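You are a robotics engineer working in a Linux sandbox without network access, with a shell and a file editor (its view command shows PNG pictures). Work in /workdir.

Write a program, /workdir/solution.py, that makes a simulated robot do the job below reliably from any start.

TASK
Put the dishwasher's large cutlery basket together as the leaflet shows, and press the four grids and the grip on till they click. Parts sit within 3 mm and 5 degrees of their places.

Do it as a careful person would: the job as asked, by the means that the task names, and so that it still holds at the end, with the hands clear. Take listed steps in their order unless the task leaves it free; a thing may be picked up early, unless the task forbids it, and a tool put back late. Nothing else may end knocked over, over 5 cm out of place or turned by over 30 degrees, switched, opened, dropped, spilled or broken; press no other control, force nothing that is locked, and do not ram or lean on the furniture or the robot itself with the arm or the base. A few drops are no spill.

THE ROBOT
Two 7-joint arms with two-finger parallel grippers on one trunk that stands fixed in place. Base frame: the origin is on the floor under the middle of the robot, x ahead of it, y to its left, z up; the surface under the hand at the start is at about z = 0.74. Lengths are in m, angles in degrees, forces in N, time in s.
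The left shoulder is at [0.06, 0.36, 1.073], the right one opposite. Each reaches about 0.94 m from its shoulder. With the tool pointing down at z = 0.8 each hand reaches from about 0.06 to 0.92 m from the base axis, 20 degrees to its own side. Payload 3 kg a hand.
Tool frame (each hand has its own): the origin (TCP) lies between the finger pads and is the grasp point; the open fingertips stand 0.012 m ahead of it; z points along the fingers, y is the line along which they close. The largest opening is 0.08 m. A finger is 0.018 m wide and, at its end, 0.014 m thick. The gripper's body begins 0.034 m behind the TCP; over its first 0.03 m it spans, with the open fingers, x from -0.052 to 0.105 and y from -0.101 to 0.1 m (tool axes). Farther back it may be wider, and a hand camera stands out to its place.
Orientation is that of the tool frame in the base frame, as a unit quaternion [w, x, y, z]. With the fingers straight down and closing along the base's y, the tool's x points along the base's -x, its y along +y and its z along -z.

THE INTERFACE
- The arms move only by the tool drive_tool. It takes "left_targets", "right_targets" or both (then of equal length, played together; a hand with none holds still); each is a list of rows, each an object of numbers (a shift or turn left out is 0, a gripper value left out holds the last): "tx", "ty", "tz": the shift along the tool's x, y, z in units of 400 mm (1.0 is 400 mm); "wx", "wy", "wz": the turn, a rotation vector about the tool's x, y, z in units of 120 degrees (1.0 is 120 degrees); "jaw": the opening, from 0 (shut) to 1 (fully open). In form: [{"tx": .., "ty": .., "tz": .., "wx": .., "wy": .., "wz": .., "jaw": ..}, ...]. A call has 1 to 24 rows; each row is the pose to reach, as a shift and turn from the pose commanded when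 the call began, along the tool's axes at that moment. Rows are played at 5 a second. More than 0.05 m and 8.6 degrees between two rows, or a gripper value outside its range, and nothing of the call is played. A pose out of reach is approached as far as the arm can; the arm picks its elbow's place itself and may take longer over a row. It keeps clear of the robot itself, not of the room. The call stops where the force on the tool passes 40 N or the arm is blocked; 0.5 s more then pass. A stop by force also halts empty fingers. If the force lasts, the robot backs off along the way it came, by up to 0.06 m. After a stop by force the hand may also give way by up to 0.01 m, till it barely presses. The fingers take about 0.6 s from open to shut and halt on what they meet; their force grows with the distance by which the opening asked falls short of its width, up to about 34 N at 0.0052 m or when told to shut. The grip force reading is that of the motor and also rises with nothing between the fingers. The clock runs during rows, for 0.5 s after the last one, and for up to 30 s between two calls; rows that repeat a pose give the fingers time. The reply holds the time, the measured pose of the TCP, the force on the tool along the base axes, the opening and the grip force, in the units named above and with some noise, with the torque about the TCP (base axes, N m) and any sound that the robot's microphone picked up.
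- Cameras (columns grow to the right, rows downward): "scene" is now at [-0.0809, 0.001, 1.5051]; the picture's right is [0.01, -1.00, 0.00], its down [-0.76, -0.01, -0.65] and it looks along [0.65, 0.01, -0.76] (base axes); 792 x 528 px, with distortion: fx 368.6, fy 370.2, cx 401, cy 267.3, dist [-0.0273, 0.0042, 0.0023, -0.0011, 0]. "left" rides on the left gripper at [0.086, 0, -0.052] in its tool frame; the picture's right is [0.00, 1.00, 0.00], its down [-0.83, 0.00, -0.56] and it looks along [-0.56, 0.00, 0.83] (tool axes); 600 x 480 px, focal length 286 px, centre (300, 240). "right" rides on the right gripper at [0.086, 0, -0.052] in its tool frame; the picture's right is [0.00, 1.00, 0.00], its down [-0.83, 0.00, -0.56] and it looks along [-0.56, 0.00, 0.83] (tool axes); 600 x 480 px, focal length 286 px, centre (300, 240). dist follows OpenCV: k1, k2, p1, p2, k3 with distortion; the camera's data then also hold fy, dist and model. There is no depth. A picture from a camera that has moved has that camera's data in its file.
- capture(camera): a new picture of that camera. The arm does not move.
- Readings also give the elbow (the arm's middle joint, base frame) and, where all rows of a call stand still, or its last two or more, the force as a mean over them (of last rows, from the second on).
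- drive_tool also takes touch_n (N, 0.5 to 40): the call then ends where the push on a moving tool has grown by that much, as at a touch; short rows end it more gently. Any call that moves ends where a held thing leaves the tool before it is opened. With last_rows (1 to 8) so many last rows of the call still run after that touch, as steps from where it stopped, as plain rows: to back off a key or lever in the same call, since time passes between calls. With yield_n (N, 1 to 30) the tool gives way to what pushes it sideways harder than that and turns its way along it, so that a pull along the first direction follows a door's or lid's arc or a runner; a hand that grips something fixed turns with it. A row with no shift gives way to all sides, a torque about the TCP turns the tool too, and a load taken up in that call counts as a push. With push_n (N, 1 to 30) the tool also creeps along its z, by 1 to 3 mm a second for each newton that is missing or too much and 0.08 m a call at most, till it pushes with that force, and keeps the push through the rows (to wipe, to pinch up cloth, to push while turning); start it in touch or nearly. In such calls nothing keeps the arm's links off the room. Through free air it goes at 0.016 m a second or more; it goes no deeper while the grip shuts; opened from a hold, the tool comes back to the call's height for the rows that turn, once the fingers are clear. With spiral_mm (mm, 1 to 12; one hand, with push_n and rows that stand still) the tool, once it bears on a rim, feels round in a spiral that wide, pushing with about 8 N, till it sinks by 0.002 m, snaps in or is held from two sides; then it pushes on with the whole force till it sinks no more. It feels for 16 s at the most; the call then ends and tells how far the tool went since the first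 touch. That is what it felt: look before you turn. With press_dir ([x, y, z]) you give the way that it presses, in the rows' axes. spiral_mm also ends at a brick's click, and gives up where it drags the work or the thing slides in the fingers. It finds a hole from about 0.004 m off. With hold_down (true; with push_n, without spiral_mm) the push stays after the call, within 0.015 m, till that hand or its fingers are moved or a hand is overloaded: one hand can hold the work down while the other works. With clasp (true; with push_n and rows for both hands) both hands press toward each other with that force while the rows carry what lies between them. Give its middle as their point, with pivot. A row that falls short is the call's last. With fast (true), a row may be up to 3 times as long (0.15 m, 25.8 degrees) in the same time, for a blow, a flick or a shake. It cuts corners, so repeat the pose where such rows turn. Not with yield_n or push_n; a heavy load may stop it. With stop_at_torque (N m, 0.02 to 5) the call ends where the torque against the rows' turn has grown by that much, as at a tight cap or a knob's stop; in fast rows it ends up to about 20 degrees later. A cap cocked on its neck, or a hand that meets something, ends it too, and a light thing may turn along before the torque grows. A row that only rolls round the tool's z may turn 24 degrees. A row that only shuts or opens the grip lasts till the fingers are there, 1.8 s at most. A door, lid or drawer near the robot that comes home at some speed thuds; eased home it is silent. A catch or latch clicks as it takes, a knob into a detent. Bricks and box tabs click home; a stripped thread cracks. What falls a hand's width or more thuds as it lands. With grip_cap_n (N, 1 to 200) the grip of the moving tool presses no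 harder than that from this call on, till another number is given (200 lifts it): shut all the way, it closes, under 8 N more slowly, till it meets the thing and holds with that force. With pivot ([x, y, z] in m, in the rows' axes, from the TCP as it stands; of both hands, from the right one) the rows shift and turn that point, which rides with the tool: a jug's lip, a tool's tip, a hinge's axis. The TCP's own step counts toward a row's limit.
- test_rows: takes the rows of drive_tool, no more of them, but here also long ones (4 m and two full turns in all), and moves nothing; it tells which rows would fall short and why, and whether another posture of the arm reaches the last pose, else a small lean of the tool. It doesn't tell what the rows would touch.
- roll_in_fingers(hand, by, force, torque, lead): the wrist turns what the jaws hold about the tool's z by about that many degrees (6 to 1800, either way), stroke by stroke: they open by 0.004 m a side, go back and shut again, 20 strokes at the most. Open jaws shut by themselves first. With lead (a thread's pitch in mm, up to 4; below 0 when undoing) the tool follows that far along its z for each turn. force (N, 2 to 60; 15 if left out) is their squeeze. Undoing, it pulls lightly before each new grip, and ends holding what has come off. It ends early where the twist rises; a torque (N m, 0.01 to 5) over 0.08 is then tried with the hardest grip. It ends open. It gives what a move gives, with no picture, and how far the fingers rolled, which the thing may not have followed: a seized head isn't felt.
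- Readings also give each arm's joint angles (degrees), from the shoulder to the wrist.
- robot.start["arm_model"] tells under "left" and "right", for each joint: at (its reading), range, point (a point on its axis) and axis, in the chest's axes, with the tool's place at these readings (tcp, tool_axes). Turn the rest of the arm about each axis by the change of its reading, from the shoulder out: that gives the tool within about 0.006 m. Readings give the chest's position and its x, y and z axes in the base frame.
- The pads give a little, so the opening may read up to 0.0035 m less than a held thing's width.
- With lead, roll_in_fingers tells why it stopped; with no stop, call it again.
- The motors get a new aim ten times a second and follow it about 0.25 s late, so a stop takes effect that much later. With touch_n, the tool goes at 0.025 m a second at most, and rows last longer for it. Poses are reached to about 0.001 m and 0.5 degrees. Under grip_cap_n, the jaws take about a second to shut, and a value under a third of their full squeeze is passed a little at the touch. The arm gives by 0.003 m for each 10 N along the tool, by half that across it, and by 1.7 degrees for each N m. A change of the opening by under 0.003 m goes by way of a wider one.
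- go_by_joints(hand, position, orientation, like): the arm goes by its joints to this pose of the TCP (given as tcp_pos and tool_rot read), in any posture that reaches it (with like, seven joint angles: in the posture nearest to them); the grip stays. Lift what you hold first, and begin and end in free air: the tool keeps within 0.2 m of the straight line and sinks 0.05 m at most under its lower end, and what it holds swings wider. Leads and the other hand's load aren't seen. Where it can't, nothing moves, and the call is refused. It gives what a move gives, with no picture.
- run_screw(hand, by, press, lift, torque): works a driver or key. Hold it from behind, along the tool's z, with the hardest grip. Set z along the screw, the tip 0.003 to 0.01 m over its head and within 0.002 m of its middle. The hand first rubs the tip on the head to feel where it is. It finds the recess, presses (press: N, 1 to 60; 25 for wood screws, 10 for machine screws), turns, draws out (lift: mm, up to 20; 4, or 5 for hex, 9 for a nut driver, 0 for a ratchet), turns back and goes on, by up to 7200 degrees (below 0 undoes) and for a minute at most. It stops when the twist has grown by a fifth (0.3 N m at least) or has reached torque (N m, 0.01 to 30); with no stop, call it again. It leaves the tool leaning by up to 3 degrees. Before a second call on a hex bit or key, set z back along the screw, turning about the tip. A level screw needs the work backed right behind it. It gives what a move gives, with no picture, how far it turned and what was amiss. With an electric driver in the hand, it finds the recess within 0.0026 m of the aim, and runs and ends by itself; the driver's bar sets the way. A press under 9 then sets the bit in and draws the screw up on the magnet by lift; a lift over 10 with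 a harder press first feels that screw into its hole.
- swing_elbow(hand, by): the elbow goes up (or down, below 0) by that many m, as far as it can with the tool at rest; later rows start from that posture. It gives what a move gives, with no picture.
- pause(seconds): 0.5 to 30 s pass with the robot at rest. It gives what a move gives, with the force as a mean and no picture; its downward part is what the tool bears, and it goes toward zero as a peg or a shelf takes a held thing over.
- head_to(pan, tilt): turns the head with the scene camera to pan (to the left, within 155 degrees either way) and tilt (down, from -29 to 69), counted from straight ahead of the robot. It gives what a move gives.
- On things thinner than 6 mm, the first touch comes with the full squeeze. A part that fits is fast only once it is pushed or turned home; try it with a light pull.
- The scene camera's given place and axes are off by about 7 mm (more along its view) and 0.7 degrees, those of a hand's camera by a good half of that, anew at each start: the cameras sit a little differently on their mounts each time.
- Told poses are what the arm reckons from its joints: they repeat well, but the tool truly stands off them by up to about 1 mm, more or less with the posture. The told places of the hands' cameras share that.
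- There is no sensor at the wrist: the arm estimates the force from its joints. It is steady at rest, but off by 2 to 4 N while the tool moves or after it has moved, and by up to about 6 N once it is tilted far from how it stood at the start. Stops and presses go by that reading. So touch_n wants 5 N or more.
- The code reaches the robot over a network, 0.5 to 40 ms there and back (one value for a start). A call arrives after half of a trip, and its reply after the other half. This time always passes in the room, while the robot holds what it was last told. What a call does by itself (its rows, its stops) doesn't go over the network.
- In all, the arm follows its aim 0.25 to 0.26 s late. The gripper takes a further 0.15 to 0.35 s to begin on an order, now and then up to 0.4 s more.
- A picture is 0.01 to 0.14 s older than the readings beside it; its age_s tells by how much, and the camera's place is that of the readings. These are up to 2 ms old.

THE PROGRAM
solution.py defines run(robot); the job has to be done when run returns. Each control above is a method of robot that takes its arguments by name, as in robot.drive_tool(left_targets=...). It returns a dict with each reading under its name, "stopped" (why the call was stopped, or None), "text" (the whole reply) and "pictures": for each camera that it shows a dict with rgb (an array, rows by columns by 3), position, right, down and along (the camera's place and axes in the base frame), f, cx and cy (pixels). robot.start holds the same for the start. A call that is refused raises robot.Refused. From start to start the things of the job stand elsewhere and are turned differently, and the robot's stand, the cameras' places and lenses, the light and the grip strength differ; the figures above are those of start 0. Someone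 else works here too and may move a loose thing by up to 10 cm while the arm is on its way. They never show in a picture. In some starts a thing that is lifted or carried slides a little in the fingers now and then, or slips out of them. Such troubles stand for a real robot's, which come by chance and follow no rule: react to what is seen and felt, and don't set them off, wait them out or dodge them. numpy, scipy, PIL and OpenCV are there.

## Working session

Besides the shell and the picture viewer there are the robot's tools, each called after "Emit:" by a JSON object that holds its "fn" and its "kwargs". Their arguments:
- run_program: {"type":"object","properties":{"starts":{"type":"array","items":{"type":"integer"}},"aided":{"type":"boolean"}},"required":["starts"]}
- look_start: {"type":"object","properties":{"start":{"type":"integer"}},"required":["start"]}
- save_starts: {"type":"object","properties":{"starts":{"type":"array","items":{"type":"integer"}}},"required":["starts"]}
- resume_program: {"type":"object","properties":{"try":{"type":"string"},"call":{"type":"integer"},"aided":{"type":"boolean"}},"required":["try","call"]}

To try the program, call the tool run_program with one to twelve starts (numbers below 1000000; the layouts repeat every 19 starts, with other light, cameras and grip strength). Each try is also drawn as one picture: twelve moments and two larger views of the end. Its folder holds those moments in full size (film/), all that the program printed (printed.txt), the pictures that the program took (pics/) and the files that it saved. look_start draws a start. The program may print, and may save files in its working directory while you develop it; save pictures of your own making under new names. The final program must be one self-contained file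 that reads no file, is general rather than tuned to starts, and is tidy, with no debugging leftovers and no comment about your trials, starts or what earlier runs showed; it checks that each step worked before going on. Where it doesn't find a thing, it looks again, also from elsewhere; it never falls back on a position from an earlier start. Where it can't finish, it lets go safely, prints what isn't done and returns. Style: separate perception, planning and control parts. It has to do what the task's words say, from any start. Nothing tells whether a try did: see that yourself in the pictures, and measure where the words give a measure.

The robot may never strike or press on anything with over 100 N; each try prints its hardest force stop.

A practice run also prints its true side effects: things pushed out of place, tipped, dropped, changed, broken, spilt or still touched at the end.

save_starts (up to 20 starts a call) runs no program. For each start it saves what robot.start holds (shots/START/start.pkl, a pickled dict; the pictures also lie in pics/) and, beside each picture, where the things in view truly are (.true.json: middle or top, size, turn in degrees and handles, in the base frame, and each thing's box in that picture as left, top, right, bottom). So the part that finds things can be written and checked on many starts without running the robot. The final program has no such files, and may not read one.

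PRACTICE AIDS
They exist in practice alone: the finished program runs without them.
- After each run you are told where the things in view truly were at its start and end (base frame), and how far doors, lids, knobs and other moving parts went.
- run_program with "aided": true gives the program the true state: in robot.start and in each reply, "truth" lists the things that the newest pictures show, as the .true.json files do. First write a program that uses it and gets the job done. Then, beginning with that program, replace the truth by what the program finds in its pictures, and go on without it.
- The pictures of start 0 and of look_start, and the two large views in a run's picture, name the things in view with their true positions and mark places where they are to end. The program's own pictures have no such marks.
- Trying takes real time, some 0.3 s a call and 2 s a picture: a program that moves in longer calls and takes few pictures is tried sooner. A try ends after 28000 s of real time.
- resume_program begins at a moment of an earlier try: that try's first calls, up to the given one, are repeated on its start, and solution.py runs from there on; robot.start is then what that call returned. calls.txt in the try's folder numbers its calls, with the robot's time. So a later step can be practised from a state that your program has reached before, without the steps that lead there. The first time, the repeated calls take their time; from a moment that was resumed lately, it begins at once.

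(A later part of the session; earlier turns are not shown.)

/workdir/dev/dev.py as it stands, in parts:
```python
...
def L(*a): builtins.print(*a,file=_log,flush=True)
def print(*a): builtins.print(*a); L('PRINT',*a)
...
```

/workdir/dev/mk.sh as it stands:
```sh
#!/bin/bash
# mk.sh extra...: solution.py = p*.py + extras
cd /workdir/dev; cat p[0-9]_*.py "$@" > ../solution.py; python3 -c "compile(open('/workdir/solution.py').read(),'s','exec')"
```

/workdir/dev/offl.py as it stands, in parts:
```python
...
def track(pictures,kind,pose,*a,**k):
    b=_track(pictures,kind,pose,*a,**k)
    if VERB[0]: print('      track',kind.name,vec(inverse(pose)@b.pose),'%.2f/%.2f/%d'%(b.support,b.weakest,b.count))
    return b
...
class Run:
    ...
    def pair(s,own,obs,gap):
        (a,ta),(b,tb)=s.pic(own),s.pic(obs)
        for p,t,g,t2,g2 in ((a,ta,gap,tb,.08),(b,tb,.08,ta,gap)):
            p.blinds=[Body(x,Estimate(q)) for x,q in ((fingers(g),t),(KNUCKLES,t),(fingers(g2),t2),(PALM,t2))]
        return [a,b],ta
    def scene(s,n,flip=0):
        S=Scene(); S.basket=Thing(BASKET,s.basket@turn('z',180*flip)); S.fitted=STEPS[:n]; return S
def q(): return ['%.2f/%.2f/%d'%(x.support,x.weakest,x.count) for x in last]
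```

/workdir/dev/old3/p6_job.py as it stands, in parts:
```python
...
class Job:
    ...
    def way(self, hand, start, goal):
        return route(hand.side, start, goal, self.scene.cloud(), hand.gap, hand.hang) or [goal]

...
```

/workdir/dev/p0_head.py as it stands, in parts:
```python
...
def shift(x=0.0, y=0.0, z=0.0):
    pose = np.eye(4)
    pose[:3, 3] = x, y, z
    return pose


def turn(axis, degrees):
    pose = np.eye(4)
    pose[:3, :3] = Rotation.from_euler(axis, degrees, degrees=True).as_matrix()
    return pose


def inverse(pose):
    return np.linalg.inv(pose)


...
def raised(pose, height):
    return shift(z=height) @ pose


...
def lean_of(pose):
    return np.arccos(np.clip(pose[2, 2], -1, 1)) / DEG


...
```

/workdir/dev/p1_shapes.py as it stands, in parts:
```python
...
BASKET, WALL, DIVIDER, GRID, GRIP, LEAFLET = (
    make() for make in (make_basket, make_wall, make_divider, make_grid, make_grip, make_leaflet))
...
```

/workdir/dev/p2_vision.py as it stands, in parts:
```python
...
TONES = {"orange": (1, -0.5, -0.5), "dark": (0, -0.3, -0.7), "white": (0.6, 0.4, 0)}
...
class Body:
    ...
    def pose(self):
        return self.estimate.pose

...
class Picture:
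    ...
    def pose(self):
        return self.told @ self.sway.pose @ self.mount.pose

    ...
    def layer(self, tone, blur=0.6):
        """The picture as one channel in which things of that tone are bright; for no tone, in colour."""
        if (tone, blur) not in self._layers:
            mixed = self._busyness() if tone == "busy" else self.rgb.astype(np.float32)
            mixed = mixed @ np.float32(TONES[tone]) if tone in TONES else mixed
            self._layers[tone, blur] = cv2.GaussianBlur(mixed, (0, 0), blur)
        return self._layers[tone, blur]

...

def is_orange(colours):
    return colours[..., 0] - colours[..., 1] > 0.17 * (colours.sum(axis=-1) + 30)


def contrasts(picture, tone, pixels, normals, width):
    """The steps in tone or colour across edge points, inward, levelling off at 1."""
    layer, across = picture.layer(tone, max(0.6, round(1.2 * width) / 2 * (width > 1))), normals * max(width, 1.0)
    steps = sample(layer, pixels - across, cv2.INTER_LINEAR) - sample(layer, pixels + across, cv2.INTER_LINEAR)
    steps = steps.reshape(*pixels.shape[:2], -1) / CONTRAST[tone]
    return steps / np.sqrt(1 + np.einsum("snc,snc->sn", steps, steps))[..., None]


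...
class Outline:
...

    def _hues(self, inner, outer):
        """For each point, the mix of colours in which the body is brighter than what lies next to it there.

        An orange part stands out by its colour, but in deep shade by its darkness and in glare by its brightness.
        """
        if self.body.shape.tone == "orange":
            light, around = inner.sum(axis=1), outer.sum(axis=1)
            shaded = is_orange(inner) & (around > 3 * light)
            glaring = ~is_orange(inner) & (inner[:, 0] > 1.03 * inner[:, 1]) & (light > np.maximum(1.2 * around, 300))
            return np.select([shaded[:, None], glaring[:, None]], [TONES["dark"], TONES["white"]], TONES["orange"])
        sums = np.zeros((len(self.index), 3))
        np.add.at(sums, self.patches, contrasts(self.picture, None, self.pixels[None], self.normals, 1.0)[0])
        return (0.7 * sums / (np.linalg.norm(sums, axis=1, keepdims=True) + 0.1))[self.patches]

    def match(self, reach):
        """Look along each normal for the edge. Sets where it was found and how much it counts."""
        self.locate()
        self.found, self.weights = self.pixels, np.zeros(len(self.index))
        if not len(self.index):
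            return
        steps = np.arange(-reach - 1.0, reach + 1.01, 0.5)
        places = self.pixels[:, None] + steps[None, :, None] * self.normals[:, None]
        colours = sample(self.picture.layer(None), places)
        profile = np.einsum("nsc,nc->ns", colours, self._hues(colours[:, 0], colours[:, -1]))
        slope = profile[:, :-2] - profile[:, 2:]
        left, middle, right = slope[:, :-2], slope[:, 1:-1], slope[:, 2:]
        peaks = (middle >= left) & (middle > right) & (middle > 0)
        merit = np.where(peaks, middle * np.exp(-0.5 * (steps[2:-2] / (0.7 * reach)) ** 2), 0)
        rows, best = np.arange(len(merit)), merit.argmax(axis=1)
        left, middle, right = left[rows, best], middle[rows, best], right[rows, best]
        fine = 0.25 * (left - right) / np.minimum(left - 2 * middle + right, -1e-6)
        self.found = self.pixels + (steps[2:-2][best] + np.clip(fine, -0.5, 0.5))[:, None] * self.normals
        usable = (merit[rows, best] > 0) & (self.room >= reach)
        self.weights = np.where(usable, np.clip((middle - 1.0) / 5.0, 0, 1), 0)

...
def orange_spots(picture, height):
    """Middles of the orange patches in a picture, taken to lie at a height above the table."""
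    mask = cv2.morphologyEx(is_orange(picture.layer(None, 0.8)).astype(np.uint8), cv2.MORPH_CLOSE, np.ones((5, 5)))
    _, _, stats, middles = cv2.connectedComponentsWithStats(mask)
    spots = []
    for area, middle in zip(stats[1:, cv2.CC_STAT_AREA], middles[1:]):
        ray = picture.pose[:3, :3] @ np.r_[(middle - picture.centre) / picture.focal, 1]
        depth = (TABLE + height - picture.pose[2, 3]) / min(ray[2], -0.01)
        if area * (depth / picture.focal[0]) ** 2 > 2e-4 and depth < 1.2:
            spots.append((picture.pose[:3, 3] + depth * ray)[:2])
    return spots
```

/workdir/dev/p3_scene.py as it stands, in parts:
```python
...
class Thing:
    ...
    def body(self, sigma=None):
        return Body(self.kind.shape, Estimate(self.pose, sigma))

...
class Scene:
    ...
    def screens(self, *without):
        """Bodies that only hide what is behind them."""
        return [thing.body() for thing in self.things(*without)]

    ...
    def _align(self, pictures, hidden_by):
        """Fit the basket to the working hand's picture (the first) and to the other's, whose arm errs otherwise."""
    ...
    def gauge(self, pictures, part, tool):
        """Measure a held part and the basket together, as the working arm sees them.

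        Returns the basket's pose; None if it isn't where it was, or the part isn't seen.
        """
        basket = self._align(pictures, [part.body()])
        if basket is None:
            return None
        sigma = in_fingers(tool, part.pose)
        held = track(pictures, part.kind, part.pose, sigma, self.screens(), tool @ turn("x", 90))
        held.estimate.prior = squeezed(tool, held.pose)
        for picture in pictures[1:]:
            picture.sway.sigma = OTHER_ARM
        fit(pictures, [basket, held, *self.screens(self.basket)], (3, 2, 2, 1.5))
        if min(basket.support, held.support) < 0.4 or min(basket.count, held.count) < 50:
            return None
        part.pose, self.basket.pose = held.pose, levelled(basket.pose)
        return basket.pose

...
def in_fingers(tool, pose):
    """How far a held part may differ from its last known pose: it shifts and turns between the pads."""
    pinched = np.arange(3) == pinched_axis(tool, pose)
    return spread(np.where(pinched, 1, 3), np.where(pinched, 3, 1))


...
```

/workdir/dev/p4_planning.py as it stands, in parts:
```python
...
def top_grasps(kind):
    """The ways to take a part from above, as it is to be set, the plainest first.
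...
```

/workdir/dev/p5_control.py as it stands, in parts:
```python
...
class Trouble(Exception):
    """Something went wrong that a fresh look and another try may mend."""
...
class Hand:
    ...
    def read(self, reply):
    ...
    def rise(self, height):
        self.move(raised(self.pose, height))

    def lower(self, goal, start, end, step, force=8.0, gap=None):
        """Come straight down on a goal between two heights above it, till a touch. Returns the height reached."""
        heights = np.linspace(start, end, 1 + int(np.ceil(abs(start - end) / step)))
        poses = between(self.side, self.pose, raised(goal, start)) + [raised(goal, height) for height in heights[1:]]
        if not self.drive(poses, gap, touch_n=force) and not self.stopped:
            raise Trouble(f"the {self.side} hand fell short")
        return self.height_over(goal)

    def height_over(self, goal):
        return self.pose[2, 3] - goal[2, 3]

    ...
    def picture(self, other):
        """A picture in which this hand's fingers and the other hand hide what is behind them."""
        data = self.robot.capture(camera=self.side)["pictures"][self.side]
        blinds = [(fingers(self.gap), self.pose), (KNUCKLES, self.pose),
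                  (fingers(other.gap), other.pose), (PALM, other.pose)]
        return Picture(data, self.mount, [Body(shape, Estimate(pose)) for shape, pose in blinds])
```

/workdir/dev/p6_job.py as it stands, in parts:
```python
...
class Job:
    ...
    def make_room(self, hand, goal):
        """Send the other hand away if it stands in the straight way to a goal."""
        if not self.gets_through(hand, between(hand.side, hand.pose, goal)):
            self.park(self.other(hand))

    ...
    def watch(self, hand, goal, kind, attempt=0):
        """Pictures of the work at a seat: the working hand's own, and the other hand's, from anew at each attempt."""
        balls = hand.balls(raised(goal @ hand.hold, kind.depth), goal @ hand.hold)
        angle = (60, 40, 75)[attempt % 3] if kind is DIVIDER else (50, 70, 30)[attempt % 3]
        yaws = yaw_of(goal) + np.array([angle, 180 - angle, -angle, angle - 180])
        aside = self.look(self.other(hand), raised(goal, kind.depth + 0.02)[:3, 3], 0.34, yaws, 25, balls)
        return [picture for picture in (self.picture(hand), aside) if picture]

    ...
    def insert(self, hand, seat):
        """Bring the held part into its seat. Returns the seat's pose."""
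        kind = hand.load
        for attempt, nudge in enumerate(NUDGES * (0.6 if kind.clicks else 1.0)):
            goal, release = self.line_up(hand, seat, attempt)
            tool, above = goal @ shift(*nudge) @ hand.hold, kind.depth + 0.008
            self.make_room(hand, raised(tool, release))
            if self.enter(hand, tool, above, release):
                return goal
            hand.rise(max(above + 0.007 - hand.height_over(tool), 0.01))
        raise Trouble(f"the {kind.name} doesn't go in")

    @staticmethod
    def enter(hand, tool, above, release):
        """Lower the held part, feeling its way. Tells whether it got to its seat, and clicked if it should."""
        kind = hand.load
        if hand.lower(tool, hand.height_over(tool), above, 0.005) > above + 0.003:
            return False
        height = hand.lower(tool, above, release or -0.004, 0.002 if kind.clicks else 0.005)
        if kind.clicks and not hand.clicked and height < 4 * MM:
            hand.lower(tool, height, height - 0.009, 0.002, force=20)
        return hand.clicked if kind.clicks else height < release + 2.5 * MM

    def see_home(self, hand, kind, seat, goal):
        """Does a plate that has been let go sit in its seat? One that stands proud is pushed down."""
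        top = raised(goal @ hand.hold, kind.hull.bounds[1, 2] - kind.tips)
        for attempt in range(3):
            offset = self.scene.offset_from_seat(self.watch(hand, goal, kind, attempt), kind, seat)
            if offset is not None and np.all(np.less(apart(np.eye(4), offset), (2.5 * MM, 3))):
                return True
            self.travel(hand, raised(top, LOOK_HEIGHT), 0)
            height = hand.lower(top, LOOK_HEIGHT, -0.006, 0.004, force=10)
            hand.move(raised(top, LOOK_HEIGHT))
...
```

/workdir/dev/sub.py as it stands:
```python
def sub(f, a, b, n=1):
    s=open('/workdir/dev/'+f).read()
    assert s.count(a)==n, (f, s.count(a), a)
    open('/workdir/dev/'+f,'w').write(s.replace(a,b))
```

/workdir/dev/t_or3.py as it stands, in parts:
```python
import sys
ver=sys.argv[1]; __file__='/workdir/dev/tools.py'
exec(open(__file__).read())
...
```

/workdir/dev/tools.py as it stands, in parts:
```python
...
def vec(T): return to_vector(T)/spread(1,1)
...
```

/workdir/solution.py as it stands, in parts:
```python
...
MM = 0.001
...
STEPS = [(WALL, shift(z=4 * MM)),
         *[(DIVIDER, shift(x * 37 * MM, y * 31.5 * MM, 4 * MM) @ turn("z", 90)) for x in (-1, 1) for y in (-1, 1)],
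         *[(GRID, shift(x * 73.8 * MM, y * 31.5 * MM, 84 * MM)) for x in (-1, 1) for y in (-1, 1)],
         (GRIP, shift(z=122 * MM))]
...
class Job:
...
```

```bash
cd /workdir/dev; cat > /tmp/ed.py <<'EOF'
import sys; sys.path.insert(0,'/workdir/dev')
from sub import sub
import re
s=open('p2_vision.py').read()
a=s.index('    def _hues(self'); b=s.index('    def match(self')
s=s[:a]+'''    def _patch_sums(self, values):
        sums = np.zeros((len(values), *values.shape[1:]))
        np.add.at(sums, self.patches, values)
        return sums[self.patches]

    def _hues(self, inner, outer):
        """For each point, the mix of colours in which the body is brighter than what lies next to it there.

        An orange part is told by its colour, except where deep shade or glare has taken that away.
        """
        steps = self._patch_sums(contrasts(self.picture, None, self.pixels[None], self.normals, 1.0)[0])
        hues = 0.7 * steps / (np.linalg.norm(steps, axis=1, keepdims=True) + 0.1)
        if self.body.shape.tone == "orange":
            hues[self._patch_sums((inner - outer) @ TONES["orange"] - 20) > 0] = TONES["orange"]
        return hues

'''+s[b:]
s=s.replace('''def is_orange(colours):
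    return colours[..., 0] - colours[..., 1] > 0.17 * (colours.sum(axis=-1) + 30)


''','')
s=s.replace('''    mask = cv2.morphologyEx(is_orange(picture.layer(None, 0.8)).astype(np.uint8), cv2.MORPH_CLOSE, np.ones((5, 5)))
''','''    colours = picture.layer(None, 0.8)
    orange = colours[..., 0] - colours[..., 1] > 0.17 * (colours.sum(axis=-1) + 30)
    mask = cv2.morphologyEx(orange.astype(np.uint8), cv2.MORPH_CLOSE, np.ones((5, 5)))
''')
open('p2_vision.py','w').write(s)
EOF
python3 /tmp/ed.py; cat tools.py | head -40; (time python3 t80.py 2>&1 | grep -- '->' ) & (time python3 t118b.py glare); wait; cat t_or3.py t_wall.py
```

```text
import pickle,glob,sys,os,time
_d=os.path.dirname(os.path.abspath(__file__))
for _f in sorted(glob.glob(_d+'/p[0-9]_*.py')): exec(compile(open(_f).read(),_f,'exec'))
np.set_printoptions(precision=2,suppress=True,linewidth=170)
def load(f): return pickle.load(open(f,'rb'))
def vec(T): return to_vector(T)/spread(1,1)
def overlay(outlines,pic,sc=3,gam=0.6,crop=True,pad=15):
    im=(255*(pic.rgb[...,::-1]/255.)**gam).astype(np.uint8)
    im=cv2.resize(im,None,fx=sc,fy=sc,interpolation=cv2.INTER_CUBIC); allp=[]
    for o in outlines:
        if o.picture is not pic: continue
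        o.locate(); m=o.left_over if hasattr(o,'left_over') else np.zeros(len(o.index)); w=getattr(o,'weights',np.ones(len(m)))
        for p,mm,ww in zip(o.pixels[o.room>0],m[o.room>0],w[o.room>0]):
            c=(0,255,0) if abs(mm)<0.6 and ww>0.2 else ((0,0,255) if ww>0.2 else (255,128,0))
            q=((p+0.5)*sc-0.5)*16
            cv2.circle(im,(int(q[0]),int(q[1])),16,c,-1,cv2.LINE_AA,4)
        allp.append(o.pixels)
    if crop and allp and len(np.concatenate(allp)):
        a=np.concatenate(allp); lo=np.maximum((a.min(0)-pad)*sc,0).astype(int); hi=((a.max(0)+pad)*sc).astype(int)
        im=im[lo[1]:hi[1],lo[0]:hi[0]]
    return np.ascontiguousarray(im[::-1,::-1])
def tile(ims,cols,out=None):
    rows=[]
    for i in range(0,len(ims),cols):
        r=ims[i:i+cols]; h=max(a.shape[0] for a in r)
        rows.append(np.hstack([np.pad(a,((0,h-a.shape[0]),(0,4),(0,0))) for a in r]))
    w=max(a.shape[1] for a in rows)
    m=np.vstack([np.pad(a,((0,4),(0,w-a.shape[1]),(0,0))) for a in rows])
    if out: cv2.imwrite('/workdir/pics/'+out+'.png',m)
    return m
def rect(pic,T,u,v,w,ur,vr,ppm=8,gam=0.6,tick=10):
    """rectify onto the plane: axis u horizontally, v vertically (up), third coordinate w (mm)"""
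    U=np.arange(ur[0],ur[1],1/ppm);V=np.arange(vr[1],vr[0],-1/ppm)
    P=np.full((len(V),len(U),3),float(w));P[...,u]=U[None];P[...,v]=V[:,None]
    px=pic.project(apply(T,P.reshape(-1,3)*MM))[0].reshape(len(V),len(U),2)
    raw=sample(pic.rgb.astype(np.float32),px).clip(0,255)
    im=np.ascontiguousarray((255*(raw[...,::-1]/255.)**gam).astype(np.uint8))
    for a in range(int(np.ceil(ur[0])),int(ur[1])+1):
        x=int(round((a-ur[0])*ppm)); cv2.line(im,(x,0),(x,12 if a%5==0 else 5),(0,255,255),1)
        if a%tick==0: cv2.putText(im,str(a),(x-8,24),0,0.4,(0,255,255),1)
glare 285 -> True ['0.69/0.69/613', '0.67/0.55/226'] [-3.67 -0.49 -0.83  0.04  8.08 -0.08]
glare 295 -> True ['0.69/0.66/620', '0.68/0.61/234'] [-3.7  -0.49 -0.79 -0.05  8.06  0.02]
glare 305 -> True ['0.69/0.67/607', '0.66/0.49/194'] [-3.7  -0.41 -0.99  0.27  8.24  0.18]
glare 314 -> True ['0.66/0.65/567', '0.70/0.65/206'] [-3.62 -0.47 -0.91  0.04  8.05  0.08]
glare 324 -> True ['0.70/0.68/625', '0.63/0.46/213'] [-3.64 -0.51 -0.88 -0.13  8.1  -0.07]
glare 334 -> True ['0.69/0.67/618', '0.69/0.55/233'] [-3.73 -0.43 -0.95  0.17  8.22  0.15]
glare 351 -> True ['0.68/0.68/603', '0.74/0.58/215'] [-3.53 -0.46 -0.94  0.08  7.93  0.13]
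glare 361 -> True ['0.71/0.67/609', '0.72/0.63/211'] [-3.55 -0.49 -0.83 -0.1   7.88 -0.02]
  -> True ['0.65/0.53/447', '0.78/0.70/85'] [  1.46  -0.88   0.24   0.56   1.28 179.83] [678.34 -14.23 740.     0.     0.    94.76]
  -> True ['0.67/0.52/429', '0.73/0.67/90'] [  18.45    0.07    8.47   -1.64    0.4  -179.7 ] [678.43 -14.45 740.     0.     0.    94.75]
  -> True ['0.63/0.54/392', '0.76/0.72/84'] [  2.26   0.35  -0.46  -9.26   1.93 179.31] [678.59 -14.19 740.     0.     0.    94.79]
  -> True ['0.69/0.67/424', '0.73/0.69/93'] [  1.81  -0.17  -1.1   -8.98   0.77 178.34] [678.56 -14.7  740.     0.     0.    94.67]
  -> True ['0.65/0.60/448', '0.60/0.56/61'] [  3.87  -0.96  -3.38  -9.83   2.37 178.96] [678.31 -14.22 740.     0.     0.    94.78]
  -> True ['0.65/0.52/426', '0.81/0.69/95'] [  0.54  -0.4    2.87   3.3   -1.04 179.7 ] [678.32 -14.28 740.     0.     0.    94.8 ]
  -> True ['0.70/0.60/428', '0.82/0.65/101'] [  0.8   -0.82   1.14   3.82  -0.61 179.59] [678.36 -14.15 740.     0.     0.    94.79]
  -> True ['0.60/0.48/373', '0.81/0.80/93'] [  1.52   0.21  -0.68  -8.91   0.02 179.22] [678.13 -14.29 740.     0.     0.    94.77]
  -> True ['0.62/0.54/432', '0.74/0.73/76'] [   1.07    0.32   -0.23   10.24    0.04 -179.68] [678.39 -14.29 740.     0.     0.    94.79]
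  -> True ['0.63/0.55/449', '0.68/0.61/69'] [ -0.2    0.69   1.71  -3.71   0.5  179.45] [678.61 -14.23 740.     0.     0.    94.79]
import sys
ver=sys.argv[1]; __file__='/workdir/dev/tools.py'
exec(open(__file__).read())
src=open('/workdir/dev/t_snap.py').read(); exec(src[src.index('def terr'):src.index('what=')])
base=Outline._hues
def adaptive(self,inner,outer):
    sums = np.zeros((len(self.index), 3))
    np.add.at(sums, self.patches, contrasts(self.picture, None, self.pixels[None], self.normals, 1.0)[0])
    return (0.7 * sums / (np.linalg.norm(sums, axis=1, keepdims=True) + 0.1))[self.patches]
def shade(self,inner,outer):
    if self.body.shape.tone!='orange': return base(self,inner,outer)
    return np.where((is_orange(inner)&(outer.sum(1)>3*inner.sum(1)))[:,None],TONES['dark'],TONES['orange'])
def mixed(self,inner,outer):
    a=adaptive(self,inner,outer)
    if self.body.shape.tone!='orange': return a
    s=np.zeros(len(inner)); n=np.zeros(len(inner)); np.add.at(s,self.patches,(inner-outer)@TONES['orange']); np.add.at(n,self.patches,1)
    return np.where(((s/np.maximum(n,1))[self.patches]>20)[:,None],TONES['orange'],a)
Outline._hues={'glare':base,'shade':shade,'adaptive':adaptive,'mixed':mixed}[ver]
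out={}
for f in sorted(glob.glob('/workdir/runs/023_*/s*_*.pkl')):
    b=os.path.basename(f)
    if not any(k in b for k in ('gauge','confirm','detect_gri')): continue
    n=b[1:4]; d=os.path.dirname(f)
    if int(n)<160: continue
    name,S,*a=snap(f); T=load(d+'/truth%s.pkl'%n); _tr.clear()
    if name=='confirm' and a[0].kind.clicks:
        r=S.confirm(*a); out[f]=('confirm',a[0].kind.name,r,_tr[-1].support,terr(a[0].kind,a[0].pose,T))
    if name=='gauge' and a[1].kind.clicks:
        r=S.gauge(*a); e=None
        if r is not None:
            e=terr(a[1].kind,a[1].pose,T)-terr(BASKET,r,T); e[:3]=a[1].pose[:3,:3].T@e[:3]
        out[f]=('gauge',a[1].kind.name,r is not None,_last[-1].support,e)
    if name=='detect':
        r=S.detect(*a); out[f]=('detect',a[1].name,len(r),0,[terr(t.kind,t.pose,T) for t in r])
pickle.dump(out,open('/tmp/or_%s.pkl'%ver.strip('.'),'wb'))
exec(open('/workdir/dev/tools.py').read())
src=open('/workdir/dev/t_snap.py').read(); exec(src[src.index('def terr'):src.index('what=')])
for run in sys.argv[1:]:
  for d in sorted(glob.glob('/workdir/runs/%s*'%run)):
    for f in sorted(glob.glob(d+'/s*_gauge.pkl'))[:1]:
        n=os.path.basename(f)[1:4]
        name,S,pics,part,tool=snap(f); T=load(d+'/truth%s.pkl'%n); p0=part.pose
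        if part.kind is not WALL: continue
        r=S.gauge(pics,part,tool)
        if r is None: print(d,'None'); continue
        R=(tool@DOWN)[:3,:3]
        ew,eb=terr(WALL,part.pose,T),terr(BASKET,r,T); e=ew-eb
        for x in (e,ew,eb): x[:3]=R.T@x[:3]
        dv=vec(inverse(p0)@part.pose)
        print(os.path.basename(d)[-7:],n,'rel',f1(e),'wall',f1(ew),'bask',f1(eb),'inhand',f1(vec(inverse(tool@DOWN)@least_turned(both_ways(part.pose),tool@DOWN))),q(_last),'sd',f1((_last[-1].estimate.error/spread(1,1))[[0,4]]),flush=True)
real	1m10.783s
user	1m7.647s
sys	0m2.748s

real	1m17.849s
user	1m13.634s
sys	0m3.503s
```

```bash
cd /workdir; ls runs | sed 's/_start.*//' | uniq -c | tail -6; cat dev/dev.py; cat runs/026_start88/printed.txt runs/026_start91/printed.txt runs/026_start119/printed.txt; sed -n 1,200p runs/026_start88/calls.txt | cut -c1-170 | sed -n 60,125p
```

```text
      6 022
     12 023
     12 024
      1 025
     12 026
      3 027


# ---- dev harness ----
import pickle, time, io, traceback, builtins
np.set_printoptions(precision=2,suppress=True,linewidth=200)
_log=open('log.txt','w'); _st=dict(n=0,t=0,truth=None,pics=0); _t0=time.time()
def vec(T): return to_vector(T)/spread(1,1)
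def L(*a): builtins.print(*a,file=_log,flush=True)
def print(*a): builtins.print(*a); L('PRINT',*a)
_G={n:v for n,v in list(globals().items()) if isinstance(v,Kind)}
_G.update({n+'.'+a:getattr(v,a) for n,v in list(_G.items()) for a in ('shape','hull')}); _G['PALM']=PALM; _G['KNUCKLES']=KNUCKLES
_IDS={id(v):n for n,v in _G.items()}
def _flat(o):
    if isinstance(o,Picture): return ('Picture',{k:_flat(v) for k,v in o.__dict__.items() if k!='_layers'})
    if id(o) in _IDS: return ('G',_IDS[id(o)])
    if id(o) in _st.setdefault('rgb',{}): return ('rgb',_st['rgb'][id(o)][0])
    if isinstance(o,(_Robot,Grasp)) or callable(o): return None
    if type(o).__name__ in ('Scene','Thing','Estimate','Body','Shape','Hand','Job'): return (type(o).__name__,{**{k:_flat(v) for k,v in o.__dict__.items()},'_id':id(o)})
    if isinstance(o,set): return ('set',[_flat(v) for v in o])
    if isinstance(o,(list,tuple)): return ('list',[_flat(v) for v in o])
    if isinstance(o,dict): return ('dict',{k:_flat(v) for k,v in o.items()})
    return o
class _Robot:
    def __init__(s,r): s.r=r; s.start=r.start; s.Refused=r.Refused
    def __getattr__(s,name):
        def call(**k):
            _st['n']+=1
            try: r=getattr(s.r,name)(**k)
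            except s.Refused as e: L('   %d REFUSED'%_st['n'],name,e); raise
            if name=='capture':
                c=k['camera']; a=r['pictures'][c]['rgb']; _st.setdefault('rgb',{})[id(a)]=('%03d_%s'%(_st['n'],c),a); _st['pics']+=1; cv2.imwrite('c%03d_%s.png'%(_st['n'],c),a[...,::-1],[cv2.IMWRITE_PNG_COMPRESSION,1])
                if r.get('truth'): _st['truth']=r['truth']; pickle.dump(r['truth'],open('truth%03d.pkl'%_st['n'],'wb'))
                L('   %d pic %s'%(_st['n'],c),*[l for l in r['text'].split('\n') if 'heard' in l])
            elif name=='test_rows':
                if 'fall short' in r['text']: L('   %d test'%_st['n'],r['text'][:170])
            else:
                side='left' if 'left_targets' in k or k.get('hand')=='left' else 'right'
                extra=[l for l in r['text'].split('\n') if not l.startswith(('left_','right_','time','chest','head pan','truth')) and 'joints allow' not in l]
                q=shift(*r[side+'_tcp_pos']); q[:3,:3]=Rotation.from_quat(np.roll(r[side+'_tool_rot'],-1)).as_matrix()
                L('   %d %s t=%.0f n=%d p=%s y=%.0f l=%.0f F=%s g=%.1f %s'%(_st['n'],side[0] if name=='drive_tool' else name,r['time'],len(k.get(side+'_targets',())),np.round(q[:3,3]*1000,1),heading(side,q)[0],lean_of(q@DOWN),np.round(r[side+'_contact_force']),r[side+'_finger_gap']*1000,'T%g'%k['touch_n'] if 'touch_n' in k else ''),*[e[:150] for e in extra],np.round(r[side+'_joint angles'])[[0,1,2,4,5]].astype(int))
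                _st['t']=r['time']
            return r
        return call
_NAMES={'basket':'large','handle wall':'handle wall','divider':'small','grid':'spoon','grip':'handle grip'}
def _err(kind,pose):
    c=apply(pose,kind.shape.bounds.mean(0)); T=[o for o in _st['truth'] or () if o['name'].startswith(_NAMES.get(kind.name,'?')) and 'centre' in o]
    if not T: return ''
    o=min(T,key=lambda o:np.linalg.norm(c-o['centre']))
    return 'err %s %.1f'%(np.round((c-o['centre'])*1000,1),(yaw_of(pose)-o.get('yaw',0)+90)%180-90)
def _d(t): return '%s %s yaw %.1f lean %.1f %s'%(t.kind.name,np.round(t.pose[:3,3]*1000,1),yaw_of(t.pose),lean_of(t.pose),_err(t.kind,t.pose))
_fit=fit; _last=[]
def fit(pictures,bodies,*a):
    o=_fit(pictures,bodies,*a); _last[:]=[b for b in bodies if b.estimate.sigma is not None]; return o
_track=track
def track(pictures,kind,pose,*a,**k):
    b=_track(pictures,kind,pose,*a,**k); L('      track',kind.name,vec(inverse(pose)@b.pose),'%.2f/%.2f/%d'%(b.support,b.weakest,b.count)); return b
def _wrap(name,show):
    f=getattr(Scene,name)
    def g(self,*a):
        pickle.dump(_flat([name,self,*a]),open('s%03d_%s%s.pkl'%(_st['n'],name,'_'+a[1].name.split()[-1] if name=='detect' else ''),'wb')); t=time.process_time()
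        r=f(self,*a); L('  >',name,'%.1fs'%(time.process_time()-t),show(self,r,*a)); return r
    setattr(Scene,name,g)
def _q(): return ' '.join('%.2f/%.2f/%d'%(b.support,b.weakest,b.count) for b in _last)
_wrap('detect',lambda s,r,p,k:k.name+''.join('\n        '+_d(t) for t in r))
_wrap('confirm',lambda s,r,t,p:'%s %s'%(r,_d(t)))
_wrap('calibrate',lambda s,r,m,p:'%s %s %s %s'%(r,vec(m.pose),_q(),_d(s.basket)))
_wrap('gauge',lambda s,r,p,t,tool:'%s %s sway %s\n        %s\n        %s'%(r is not None,_q(),vec(p[-1].sway.pose),_d(s.basket),_d(t)))
_wrap('measure_leaflet',lambda s,r,p:s.leaflet and _d(s.leaflet))
_mb=Scene.measure_basket
def _measure_basket(s,p,*a,**k):
    if s.basket is None: pickle.dump(_flat(['measure_basket',s,p]),open('s%03d_measure_basket.pkl'%_st['n'],'wb'))
    return _mb(s,p,*a,**k)
Scene.measure_basket=_measure_basket
_wrap('offset_from_seat',lambda s,r,*a:None if r is None else vec(r))
_fp=Job.fit_part
def _fit_part(self,kind,seat):
    L('== step',len(self.scene.fitted),kind.name,'call',_st['n'],'real %.0f cpu %.0f'%(time.time()-_t0,time.process_time())); pickle.dump(_flat(self),open('job%03d.pkl'%_st['n'],'wb')); _fp(self,kind,seat)
Job.fit_part=_fit_part
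_en=Job.enter
def _enter(hand,tool,*a):
    L('  > enter correction',vec(inverse(raised(tool,hand.height_over(tool)))@hand.pose)); r=_en(hand,tool,*a); L('  > enter',hand.load.name,r,vec(inverse(tool)@hand.pose))
    if not r: _st['blocked']=_st.get('blocked',0)+1
    return r
Job.enter=staticmethod(_enter)
def run(robot):
    try: Job(_Robot(robot)).run()
    except Exception: print(traceback.format_exc()[-500:])
    print('calls %d pics %d sim %.0f real %.0f cpu %.0f blocked %d'%(_st['n'],_st['pics'],_st['t'],time.time()-_t0,time.process_time(),_st.get('blocked',0)))
Trying again: the handle wall can't be lined up with its seat.
Trying again: the handle wall can't be lined up with its seat.
Trying again: the handle wall can't be lined up with its seat.
Trying again: the handle wall can't be lined up with its seat.
Trying again: the handle wall can't be lined up with its seat.
Trying again: the handle wall can't be lined up with its seat.
Trying again: the handle wall can't be lined up with its seat.
The basket is put together.
Trying again: the handle wall can't be lined up with its seat.
The basket is put together.
Trying again: the handle wall can't be lined up with its seat.
Trying again: the handle wall can't be lined up with its seat.
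Trying again: the handle wall can't be lined up with its seat.
Trying again: the handle wall can't be lined up with its seat.
Trying again: the handle wall can't be lined up with its seat.
Trying again: the handle wall can't be lined up with its seat.
The basket is put together.
60 141.9 s test_rows
61 144.9 s drive_tool
62 148.7 s drive_tool
63 149.9 s drive_tool
64 150.9 s drive_tool
65 150.9 s test_rows
66 152.4 s drive_tool
67 152.4 s capture
68 152.4 s capture
69 157.2 s test_rows
70 159.5 s drive_tool
71 159.5 s capture
72 171.3 s test_rows
73 172.8 s drive_tool
74 172.9 s test_rows
75 175.2 s drive_tool
76 175.2 s capture
77 175.2 s capture
78 179.9 s test_rows
79 182.1 s drive_tool
80 182.1 s capture
81 183.2 s test_rows
82 184.5 s drive_tool
83 184.5 s test_rows
84 187.4 s drive_tool
85 187.4 s capture
86 187.4 s capture
87 191.4 s test_rows
88 193.7 s drive_tool
89 193.7 s capture
90 204.2 s test_rows
91 205.1 s drive_tool
92 205.1 s test_rows
93 207.6 s drive_tool
94 207.6 s capture
95 207.6 s capture
96 211.6 s test_rows
97 215.1 s drive_tool
98 215.1 s capture
99 227.0 s test_rows
100 228.3 s drive_tool
101 228.3 s test_rows
102 231.4 s drive_tool
103 231.4 s capture
104 231.5 s capture
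105 236.6 s test_rows
106 238.4 s drive_tool
107 238.4 s capture
108 239.7 s test_rows
109 241.0 s drive_tool
110 241.0 s test_rows
111 242.8 s drive_tool
112 242.8 s capture
113 242.8 s capture
114 247.8 s test_rows
115 251.1 s drive_tool
116 251.1 s capture
117 251.7 s test_rows
118 253.0 s drive_tool
119 253.0 s test_rows
120 256.1 s drive_tool
121 256.1 s capture
122 256.1 s capture
123 261.9 s test_rows
124 265.4 s drive_tool
125 265.4 s capture
```

```bash
cd /workdir; ls runs | grep 027; for s in 88 91 119; do echo == $s; grep -n -A40 'gauge' runs/027_start$s/log.txt | cut -c1-200 | head -42; done; cd dev; python3 t_wall.py 027
```

```text
027_start119
027_start88
027_start91
== 88
74:  > gauge 6.5s True 0.83/0.79/1031 0.85/0.44/454 sway [ 0.32 -1.79 -2.59 -0.15  0.05 -0.05]
75-        basket [749.9 206.6 740. ] yaw 112.3 lean 0.0 err [-0.1 -0.4  0. ] 0.3
76-        handle wall [748.6 205.6 891.3] yaw -68.3 lean 0.6 err [ 0.2 -0.4 -0.7] -0.3
77-  > enter correction [-0.94 -0.41 -0.    0.55  0.25  0.64]
78-   61 l t=154 n=12 p=[750.  206.9 964.1] y=-68 l=0 F=[-1.  1. -0.] g=3.4 T8 [ 32  36 -24  16  62]
79-   62 l t=159 n=21 p=[750.6 205.1 868.5] y=-68 l=1 F=[1. 1. 1.] g=3.4 T8 stopped in row 21 (left hand): the force on the tool changed by as much as was asked; the commanded pose now lies on the row
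80-  > enter handle wall True [-1.15  0.37 -0.35 -0.37 -0.1   0.22]
81-   63 l t=160 n=1 p=[750.6 205.1 868.5] y=-68 l=1 F=[0. 1. 1.] g=19.4  [ 31  44 -23  20  52]
82-   64 l t=162 n=3 p=[750.5 205.4 928.8] y=-68 l=1 F=[ 1.  0. -1.] g=19.4  [ 31  38 -24  17  57]
83-   65 pic right
84-   66 pic left
85-      track basket [-0.02 -1.37 -1.16  0.21  0.34 -0.18] 0.80/0.80/457
86-      track basket [-0.91  1.5  -0.67  0.07 -0.05  0.14] 0.75/0.75/572
87-  > offset_from_seat 4.1s [-0.1   0.81  0.04  0.46 -0.3   0.01]
88-PRINT The basket is put together.
89-   68 l t=169 n=16 p=[ 378.2  518.8 1079.3] y=15 l=0 F=[-1. -1. -0.] g=19.4  [ 12 -42 -34 -24  70]
90-   70 r t=174 n=18 p=[ 378.7 -520.8 1080.4] y=-15 l=0 F=[ 3.  1. -0.] g=80.0  [  4 -39 -28 -18  67]
91-PRINT calls 70 pics 17 sim 174 real 268 cpu 86 blocked 0
== 91
68:  > gauge 5.9s True 0.80/0.76/1029 0.89/0.68/381 sway [ 0.09  0.85  0.84  0.07  0.04 -0.08]
69-        basket [653.4 110.2 740. ] yaw 82.4 lean 0.0 err [-0.6 -0.8  0. ] 0.4
70-        handle wall [653.3 109.9 892.6] yaw 82.0 lean 1.2 err [-1.1  1.2 -1.4] 0.0
71-  > enter correction [ 1.76 -1.4   0.02 -0.6  -0.94  0.37]
72-   56 l t=130 n=12 p=[654.4 108.9 965.4] y=-97 l=0 F=[-0.  2.  2.] g=3.4 T8 [ 45  25 -25  12  55]
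73-   57 l t=136 n=21 p=[654.6 108.6 868.3] y=-97 l=0 F=[1. 1. 1.] g=3.4 T8 stopped in row 21 (left hand): the force on the tool changed by as much as was asked; the commanded pose now lies on the row
74-  > enter handle wall True [ 0.12  0.74  1.1   0.02 -0.09 -0.2 ]
75-   58 l t=137 n=1 p=[654.6 108.6 868.3] y=-97 l=0 F=[1. 1. 0.] g=19.4  [ 43  34 -22  17  45]
76-   59 l t=138 n=3 p=[653.8 108.6 927.8] y=-97 l=0 F=[ 1.  1. -0.] g=19.4  [ 44  28 -24  14  51]
77-   60 pic right
78-   61 pic left
79-      track basket [-1.85 -1.08 -0.12  0.2   0.09  0.2 ] 0.74/0.74/425
80-      track basket [ 0.8   0.86 -0.31  0.13  0.06  0.04] 0.75/0.75/579
81-  > offset_from_seat 4.0s [-1.57  0.66 -0.61  0.29  0.17 -0.01]
82-PRINT The basket is put together.
83-   63 l t=146 n=18 p=[ 380.4  519.9 1081.4] y=15 l=0 F=[-0.  0.  0.] g=19.4  [ 12 -42 -34 -24  69]
84-   65 r t=151 n=20 p=[ 379.3 -519.9 1080.7] y=-15 l=0 F=[-1.  1.  1.] g=80.0  [-23 -35  -4  -2  64]
85-PRINT calls 65 pics 17 sim 151 real 237 cpu 71 blocked 0
== 119
68:  > gauge 6.7s True 0.78/0.71/981 0.84/0.28/454 sway [ 1.65 -0.43 -1.2   0.04 -0.06  0.21]
69-        basket [463.   19.4 740. ] yaw 156.1 lean 0.0 err [ 0.  -1.6  0. ] 0.1
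70-        handle wall [464.   19.6 892. ] yaw -24.0 lean 0.3 err [-0.3 -0.2 -1. ] 0.0
71-  > enter correction [-0.18  0.94  0.    0.15 -0.29  0.07]
72-   56 l t=133 n=12 p=[463.4  18.5 965.5] y=-24 l=1 F=[1. 0. 3.] g=3.4 T8 [16  5 24 -4 47]
73-   57 l t=138 n=21 p=[463.9  18.1 868.2] y=-24 l=0 F=[2. 2. 5.] g=3.4 T8 stopped in row 21 (left hand): the force on the tool changed by as much as was asked; the commanded pose now lies on the row
74-  > enter handle wall True [-0.53 -0.33  1.11  0.08 -0.04 -0.07]
75-   58 l t=139 n=1 p=[463.7  18.5 868.1] y=-24 l=0 F=[1. 0. 4.] g=19.5  [ 18  17  21 -11  34]
76-   59 l t=140 n=3 p=[462.8  18.5 928.1] y=-24 l=0 F=[-0.  0.  2.] g=19.5  [17  9 23 -6 41]
77-   60 pic right
78-   61 pic left
79-      track basket [-1.57 -1.52  0.13 -0.32  0.03  0.58] 0.65/0.65/319
80-      track basket [ 2.98 -6.48 -3.32 -0.11 -0.41  2.86] 0.64/0.64/311
81-      track basket [ 5.76 -6.78 -0.46  0.05 -0.1  -2.46] 0.46/0.46/99
82-      track basket [ 5.24 -3.99 -0.15 -0.07  0.15 -4.69] 0.37/0.37/235
83-      track basket [ 0.32  2.25 -0.1   0.06 -0.07 -0.24] 0.77/0.77/601
84-  > offset_from_seat 15.9s [-0.65 -0.8  -1.25 -0.27  0.49 -0.05]
85-PRINT The basket is put together.
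86-   63 l t=160 n=17 p=[ 379.5  520.  1081.1] y=15 l=0 F=[ 1. -0.  2.] g=19.5  [-15 -35 -11  -7  65]
87-   65 r t=165 n=19 p=[ 378.4 -520.5 1080.2] y=-15 l=0 F=[ 3.  1. -1.] g=80.1  [-11 -36 -14  -9  65]
88-PRINT calls 65 pics 17 sim 165 real 262 cpu 90 blocked 0
tart119 054 rel [-0.8  1.3 -1.0 -0.1] wall [-0.2 -0.3 -1.0  0.0] bask [ 0.7 -1.5  0.0  0.1] inhand [ 0.1 -0.0 -125.3 -0.2 -0.4 -0.2] 0.78/0.71/981 0.84/0.28/454 sd [ 0.2  0.1]
start88 059 rel [ 0.1  0.3 -0.3 -0.6] wall [ 0.4  0.1 -0.7 -0.3] bask [ 0.3 -0.3 -0.4  0.3] inhand [-0.5 -0.3 -124.5 -0.2 -0.0  0.1] 0.83/0.79/1031 0.85/0.44/454 sd [ 0.2  0.1]
start91 054 rel [-1.8 -0.9 -1.2 -0.4] wall [-1.0 -1.3 -1.4  0.0] bask [ 0.8 -0.4 -0.2  0.4] inhand [-0.5 -0.1 -125.6  0.2 -0.6 -0.1] 0.80/0.76/1029 0.89/0.68/381 sd [ 0.2  0.1]
```

```bash
cd /workdir/dev; cat > /tmp/ed.py <<'EOF'
import sys; sys.path.insert(0,'/workdir/dev')
from sub import sub
sub('p3_scene.py','''        basket = self._align(pictures, [part.body()])
        if basket is None:
            return None
        sigma = in_fingers(tool, part.pose)
        held = track(pictures, part.kind, part.pose, sigma, self.screens(), tool @ turn("x", 90))
''','''        def tracked(swing):
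            start = tool @ turn("y", swing) @ inverse(tool) @ part.pose
            return track(pictures, part.kind, start, in_fingers(tool, start), self.screens(), tool @ turn("x", 90))

        basket = self._align(pictures, [part.body()])
        if basket is None:
            return None
        held = tracked(0)
        if held.support < 0.6 and not part.kind.clicks:     # a plate may have swung far round between the pads
            held = max(held, tracked(35), tracked(-35), key=lambda body: body.merit)
''')
EOF
python3 /tmp/ed.py; cat > t_piv.py <<'EOF'
exec(open('/workdir/dev/offl.py').read())
for name,own,obs in {'a':[('026_start88','085_left','084_right'),('026_start91','077_left','076_right')],'b':[('026_start119','076_left','075_right')]}[sys.argv[1]]:
    R=Run(name); fs=sorted(os.path.basename(f)[:-4] for f in glob.glob(R.d+'0[678]*.png')); print(fs)
    pics,tool=R.pair(own,obs,.0034); S=R.scene(0)
    part=Thing(WALL,tool@inverse(top_grasps(WALL)[0].hold)); p0=part.pose; t=time.time()
    b=S.gauge(pics,part,tool); print(name,'->',b is not None,q(),vec(inverse(tool)@part.pose@inverse(p0)@tool),'%.0f s'%(time.time()-t),flush=True)
EOF
python3 t_piv.py a > /tmp/a.txt 2>&1 & python3 t_piv.py b; wait; cat /tmp/a.txt
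```

```text
['013_right', '016_right', '020_right', '023_right'] True [ 1.91 -1.14 -2.32 -0.33 -0.22  0.14]
['027_left', '033_left', '037_left', '040_left'] True [-1.98 -1.33 -2.56  0.13  0.14  0.21]
['064_right', '065_left', '075_right', '076_left', '080_right', '086_right', '087_left']
      track basket [-22.52   1.06   1.15  -0.05   0.62   0.1 ] 0.67/0.67/429
      track basket [-2.52 -7.32 -0.53 -0.48 -0.03 -2.05] 0.69/0.69/438
      track basket [  8.15 -15.24   3.94   0.04  -0.19   1.99] 0.45/0.45/338
      track basket [ 0.85  0.55  0.06 -0.02 -0.06  0.28] 0.86/0.86/701
      track handle wall [ 51.5    0.18   3.13   0.15 -19.     0.37] 0.31/0.28/265
      track handle wall [-17.18  -0.29   6.52  -0.11  20.33   0.05] 0.20/0.20/146
      track handle wall [-16.72   1.47   1.67   0.61   7.6    0.48] 0.86/0.30/746
026_start119 -> True ['0.79/0.72/1172', '0.90/0.60/787'] [  0.64   0.12  -0.72   0.08 -27.52  -0.46] 26 s
['021_right', '027_right', '030_right'] True [ 2.2  -0.56 -4.3   0.21  0.1   0.26]
['017_left', '034_left', '038_left', '044_left'] True [-1.34  2.92 -4.02 -0.09  0.01 -0.19]
['060_left', '073_right', '074_left', '084_right', '085_left', '089_right']
      track basket [-21.55   0.09   0.06   0.15  -0.13  -0.  ] 0.79/0.79/510
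      track basket [-0.99  1.04 -0.26  0.13 -0.14 -0.26] 0.85/0.85/635
      track handle wall [ 54.52  -0.71  13.7   -0.38 -20.85   0.07] 0.35/0.32/299
      track handle wall [ 50.74   0.26  -1.74  -0.01 -18.08   0.23] 0.23/0.19/170
      track handle wall [-17.03   0.09   1.6   -0.04   8.54  -0.07] 0.85/0.19/689
026_start88 -> True ['0.84/0.82/1182', '0.87/0.44/704'] [ -0.86   0.14  -1.14   0.27 -26.55   0.02] 13 s
['014_right', '017_right', '021_right', '024_right'] True [ 0.21 -3.29 -2.02  0.01 -0.14 -0.42]
['028_left', '034_left', '038_left', '041_left'] True [ 0.55 -0.18 -0.68  0.32 -0.11 -0.16]
['065_right', '066_left', '076_right', '077_left', '081_right', '087_right', '088_left']
      track basket [-16.98  -0.34   0.36   0.03   0.01  -0.16] 0.62/0.62/294
      track basket [ 0.35 -5.09  0.53  0.14 -0.01  2.21] 0.86/0.86/422
      track basket [ 0.12  1.02 -0.59  0.08 -0.03 -0.01] 0.80/0.80/656
      track handle wall [ 48.48   0.12  18.1    0.1  -20.93   0.14] 0.37/0.36/266
      track handle wall [ 64.11   0.29  -0.72   0.43 -19.96  -0.4 ] 0.26/0.24/137
      track handle wall [-20.69  -0.28   2.95  -0.19   9.01   0.1 ] 0.88/0.75/590
026_start91 -> True ['0.83/0.80/1155', '0.89/0.74/589'] [  2.02   0.16  -0.57   0.18 -26.01  -0.1 ] 21 s
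```

```bash
cd /workdir/dev; cat > /tmp/ed.py <<'EOF'
import sys; sys.path.insert(0,'/workdir/dev')
from sub import sub
sub('p6_job.py','''            tool, above = goal @ shift(*nudge) @ hand.hold, kind.depth + 0.008
            self.make_room(hand, raised(tool, release))
            if self.enter(hand, tool, above, release):
                return goal
            hand.rise(max(above + 0.007 - hand.height_over(tool), 0.01))
        raise Trouble(f"the {kind.name} doesn't go in")

    @staticmethod
    def enter(hand, tool, above, release):
        """Lower the held part, feeling its way. Tells whether it got to its seat, and clicked if it should."""
        kind = hand.load
        if hand.lower(tool, hand.height_over(tool), above, 0.005) > above + 0.003:
            return False
        height = hand.lower(tool, above, release or -0.004, 0.002 if kind.clicks else 0.005)
''','''            tool, above = goal @ shift(*nudge) @ hand.hold, kind.depth + 0.008
            self.make_room(hand, raised(tool, release))
            if (hand.lower(tool, hand.height_over(tool), above, 0.005) < above + 0.003
                    and (kind is not WALL or self.start_wall(hand, tool, goal)) and self.enter(hand, tool, release)):
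                return goal
            hand.rise(max(above + 0.007 - hand.height_over(tool), 0.01))
        raise Trouble(f"the {kind.name} doesn't go in")

    def start_wall(self, hand, tool, goal):
        """Set the wall just into its grooves. Tells whether both ends went in.

        That has to be seen: an end that catches on the rim swings the wall in the fingers before the hand feels it.
        """
        barely = WALL.depth - 0.008
        if hand.lower(tool, hand.height_over(tool), barely, 0.004) > barely + 0.002:
            return False
        part = hand.part
        if self.scene.gauge(self.watch(hand, goal, WALL), part, hand.pose) is not None:
            hand.hold = inverse(part.pose) @ hand.pose
        return lean_of(part.pose) < 2

    @staticmethod
    def enter(hand, tool, release):
        """Lower the held part, feeling its way. Tells whether it got to its seat, and clicked if it should."""
        kind = hand.load
        height = hand.lower(tool, hand.height_over(tool), release or -0.004, 0.002 if kind.clicks else 0.005)
''')
EOF
python3 /tmp/ed.py; cat c0.py | head -30; ls e*.py; cat e10.py | head -40
```

```text
ML=[[0.9999982600017184, -0.0018429513001738632, 0.0002890052553279399, 0.0023033176210734557], [0.0018416184806728541, 0.9999879705196935, 0.004546125523367621, 0.001972059506985342], [-0.00029738006668895663, -0.004545585375697799, 0.9999896245555182, -0.001809383223756941], [0.0, 0.0, 0.0, 1.0]]
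MR=[[0.9999999337363467, 0.00031436226685523626, -0.0001835855787810359, 0.0007792577306681758], [-0.0003144512174864452, 0.9999998330975587, -0.00048469091604490526, -0.0036428369161709464], [0.00018343317960506256, 0.0004847486126362779, 0.9999998656855156, -0.0021983431872011233], [0.0, 0.0, 0.0, 1.0]]
BP=[[0.8372760056201339, 0.5467802965217964, -0.0004446890253577214, 0.5323009454458582], [-0.5467804001521762, 0.8372760426785337, -0.0001495526639870109, 0.04846945858773628], [0.00029055501741364476, 0.00036836410036127093, 0.9999998899428296, 0.7397285011545651], [0.0, 0.0, 0.0, 1.0]]
e1.py
e10.py
e11.py
e2.py
e3.py
e4.py
e5.py
e6.py
e7.py
e8.py
e9.py

# slip injection
DROPS = {}; LAST = 5
_drive = Hand.drive
def _slip_drive(self, poses, gap=None, **options):
    job = _st['job']; step = len(job.scene.fitted)
    if self.load and not self.holds_by_face and DROPS.get(step) is not None and len(poses) > 6 and not options:
        j = min(int(DROPS.pop(step) * len(poses)), 17)
        batch = (list(poses) + [poses[-1]] * 4)[:j + 4]
        rows = self.rows(batch); rows[self.side + '_targets'][j]['jaw'] = (self.gap + 0.005) / WIDE
        self.read(self.robot.drive_tool(**rows)); L('DROP', step, j, len(poses))
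        return _drive(self, [self.pose], 0)
    return _drive(self, poses, gap, **options)
Hand.drive = _slip_drive
def _log_method(name):
    f = getattr(Job, name)
    def g(self, *a):
        L('  >>', name, *[_d(x) for x in a if isinstance(x, Thing)]); pickle.dump(_flat([self, *a]), open('j%03d_%s.pkl' % (_st['n'], name), 'wb')); return f(self, *a)
    setattr(Job, name, g)
for _n in ('trace', 'drag', 'hand_over', 'pick'): _log_method(_n)
def run(robot):
    rng = np.random.default_rng(int(abs(robot.start['left_tcp_pos'][0]) * 1e6 + robot.start['pictures']['left']['rgb'].sum()) + SEED)
    for step in STEPS_TO_DROP(rng): DROPS[step] = rng.random() * FRACTION
    job = _st['job'] = Job(_Robot(robot))
    try:
        job.persist(job.get_ready)
        for kind, seat in STEPS[:LAST]: job.persist(job.fit_part, kind, seat)
        print('done')
    except Trouble as e: print('FAILED', len(job.scene.fitted), e)
    except Exception: print(traceback.format_exc()[-500:])
    job.clear_away()
    print('calls %d pics %d sim %.0f real %.0f cpu %.0f blocked %d'%(_st['n'],_st['pics'],_st['t'],time.time()-_t0,time.process_time(),_st.get('blocked',0)))
```

```bash
cd /workdir/dev; cat > e12.py <<'EOF'

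# ---- wall only, with deliberate misses ----
del STEPS[1:]
NUDGES = np.array([(4, 0), (-4, 0), (0, 4.5), (0, 0), (0, 0), (0, 0)]) * MM
_sw = Job.start_wall
def _start_wall(self, hand, tool, goal):
    r = _sw(self, hand, tool, goal); L('  > START', r, 'lean %.1f' % lean_of(hand.part.pose), 'h %.1f' % (1000 * hand.height_over(tool)))
    return r and (_st.__setitem__('k', _st.get('k', 0) + 1) or True)
Job.start_wall = _start_wall
EOF
./mk.sh dev.py e12.py
```

```text
(no output)
```

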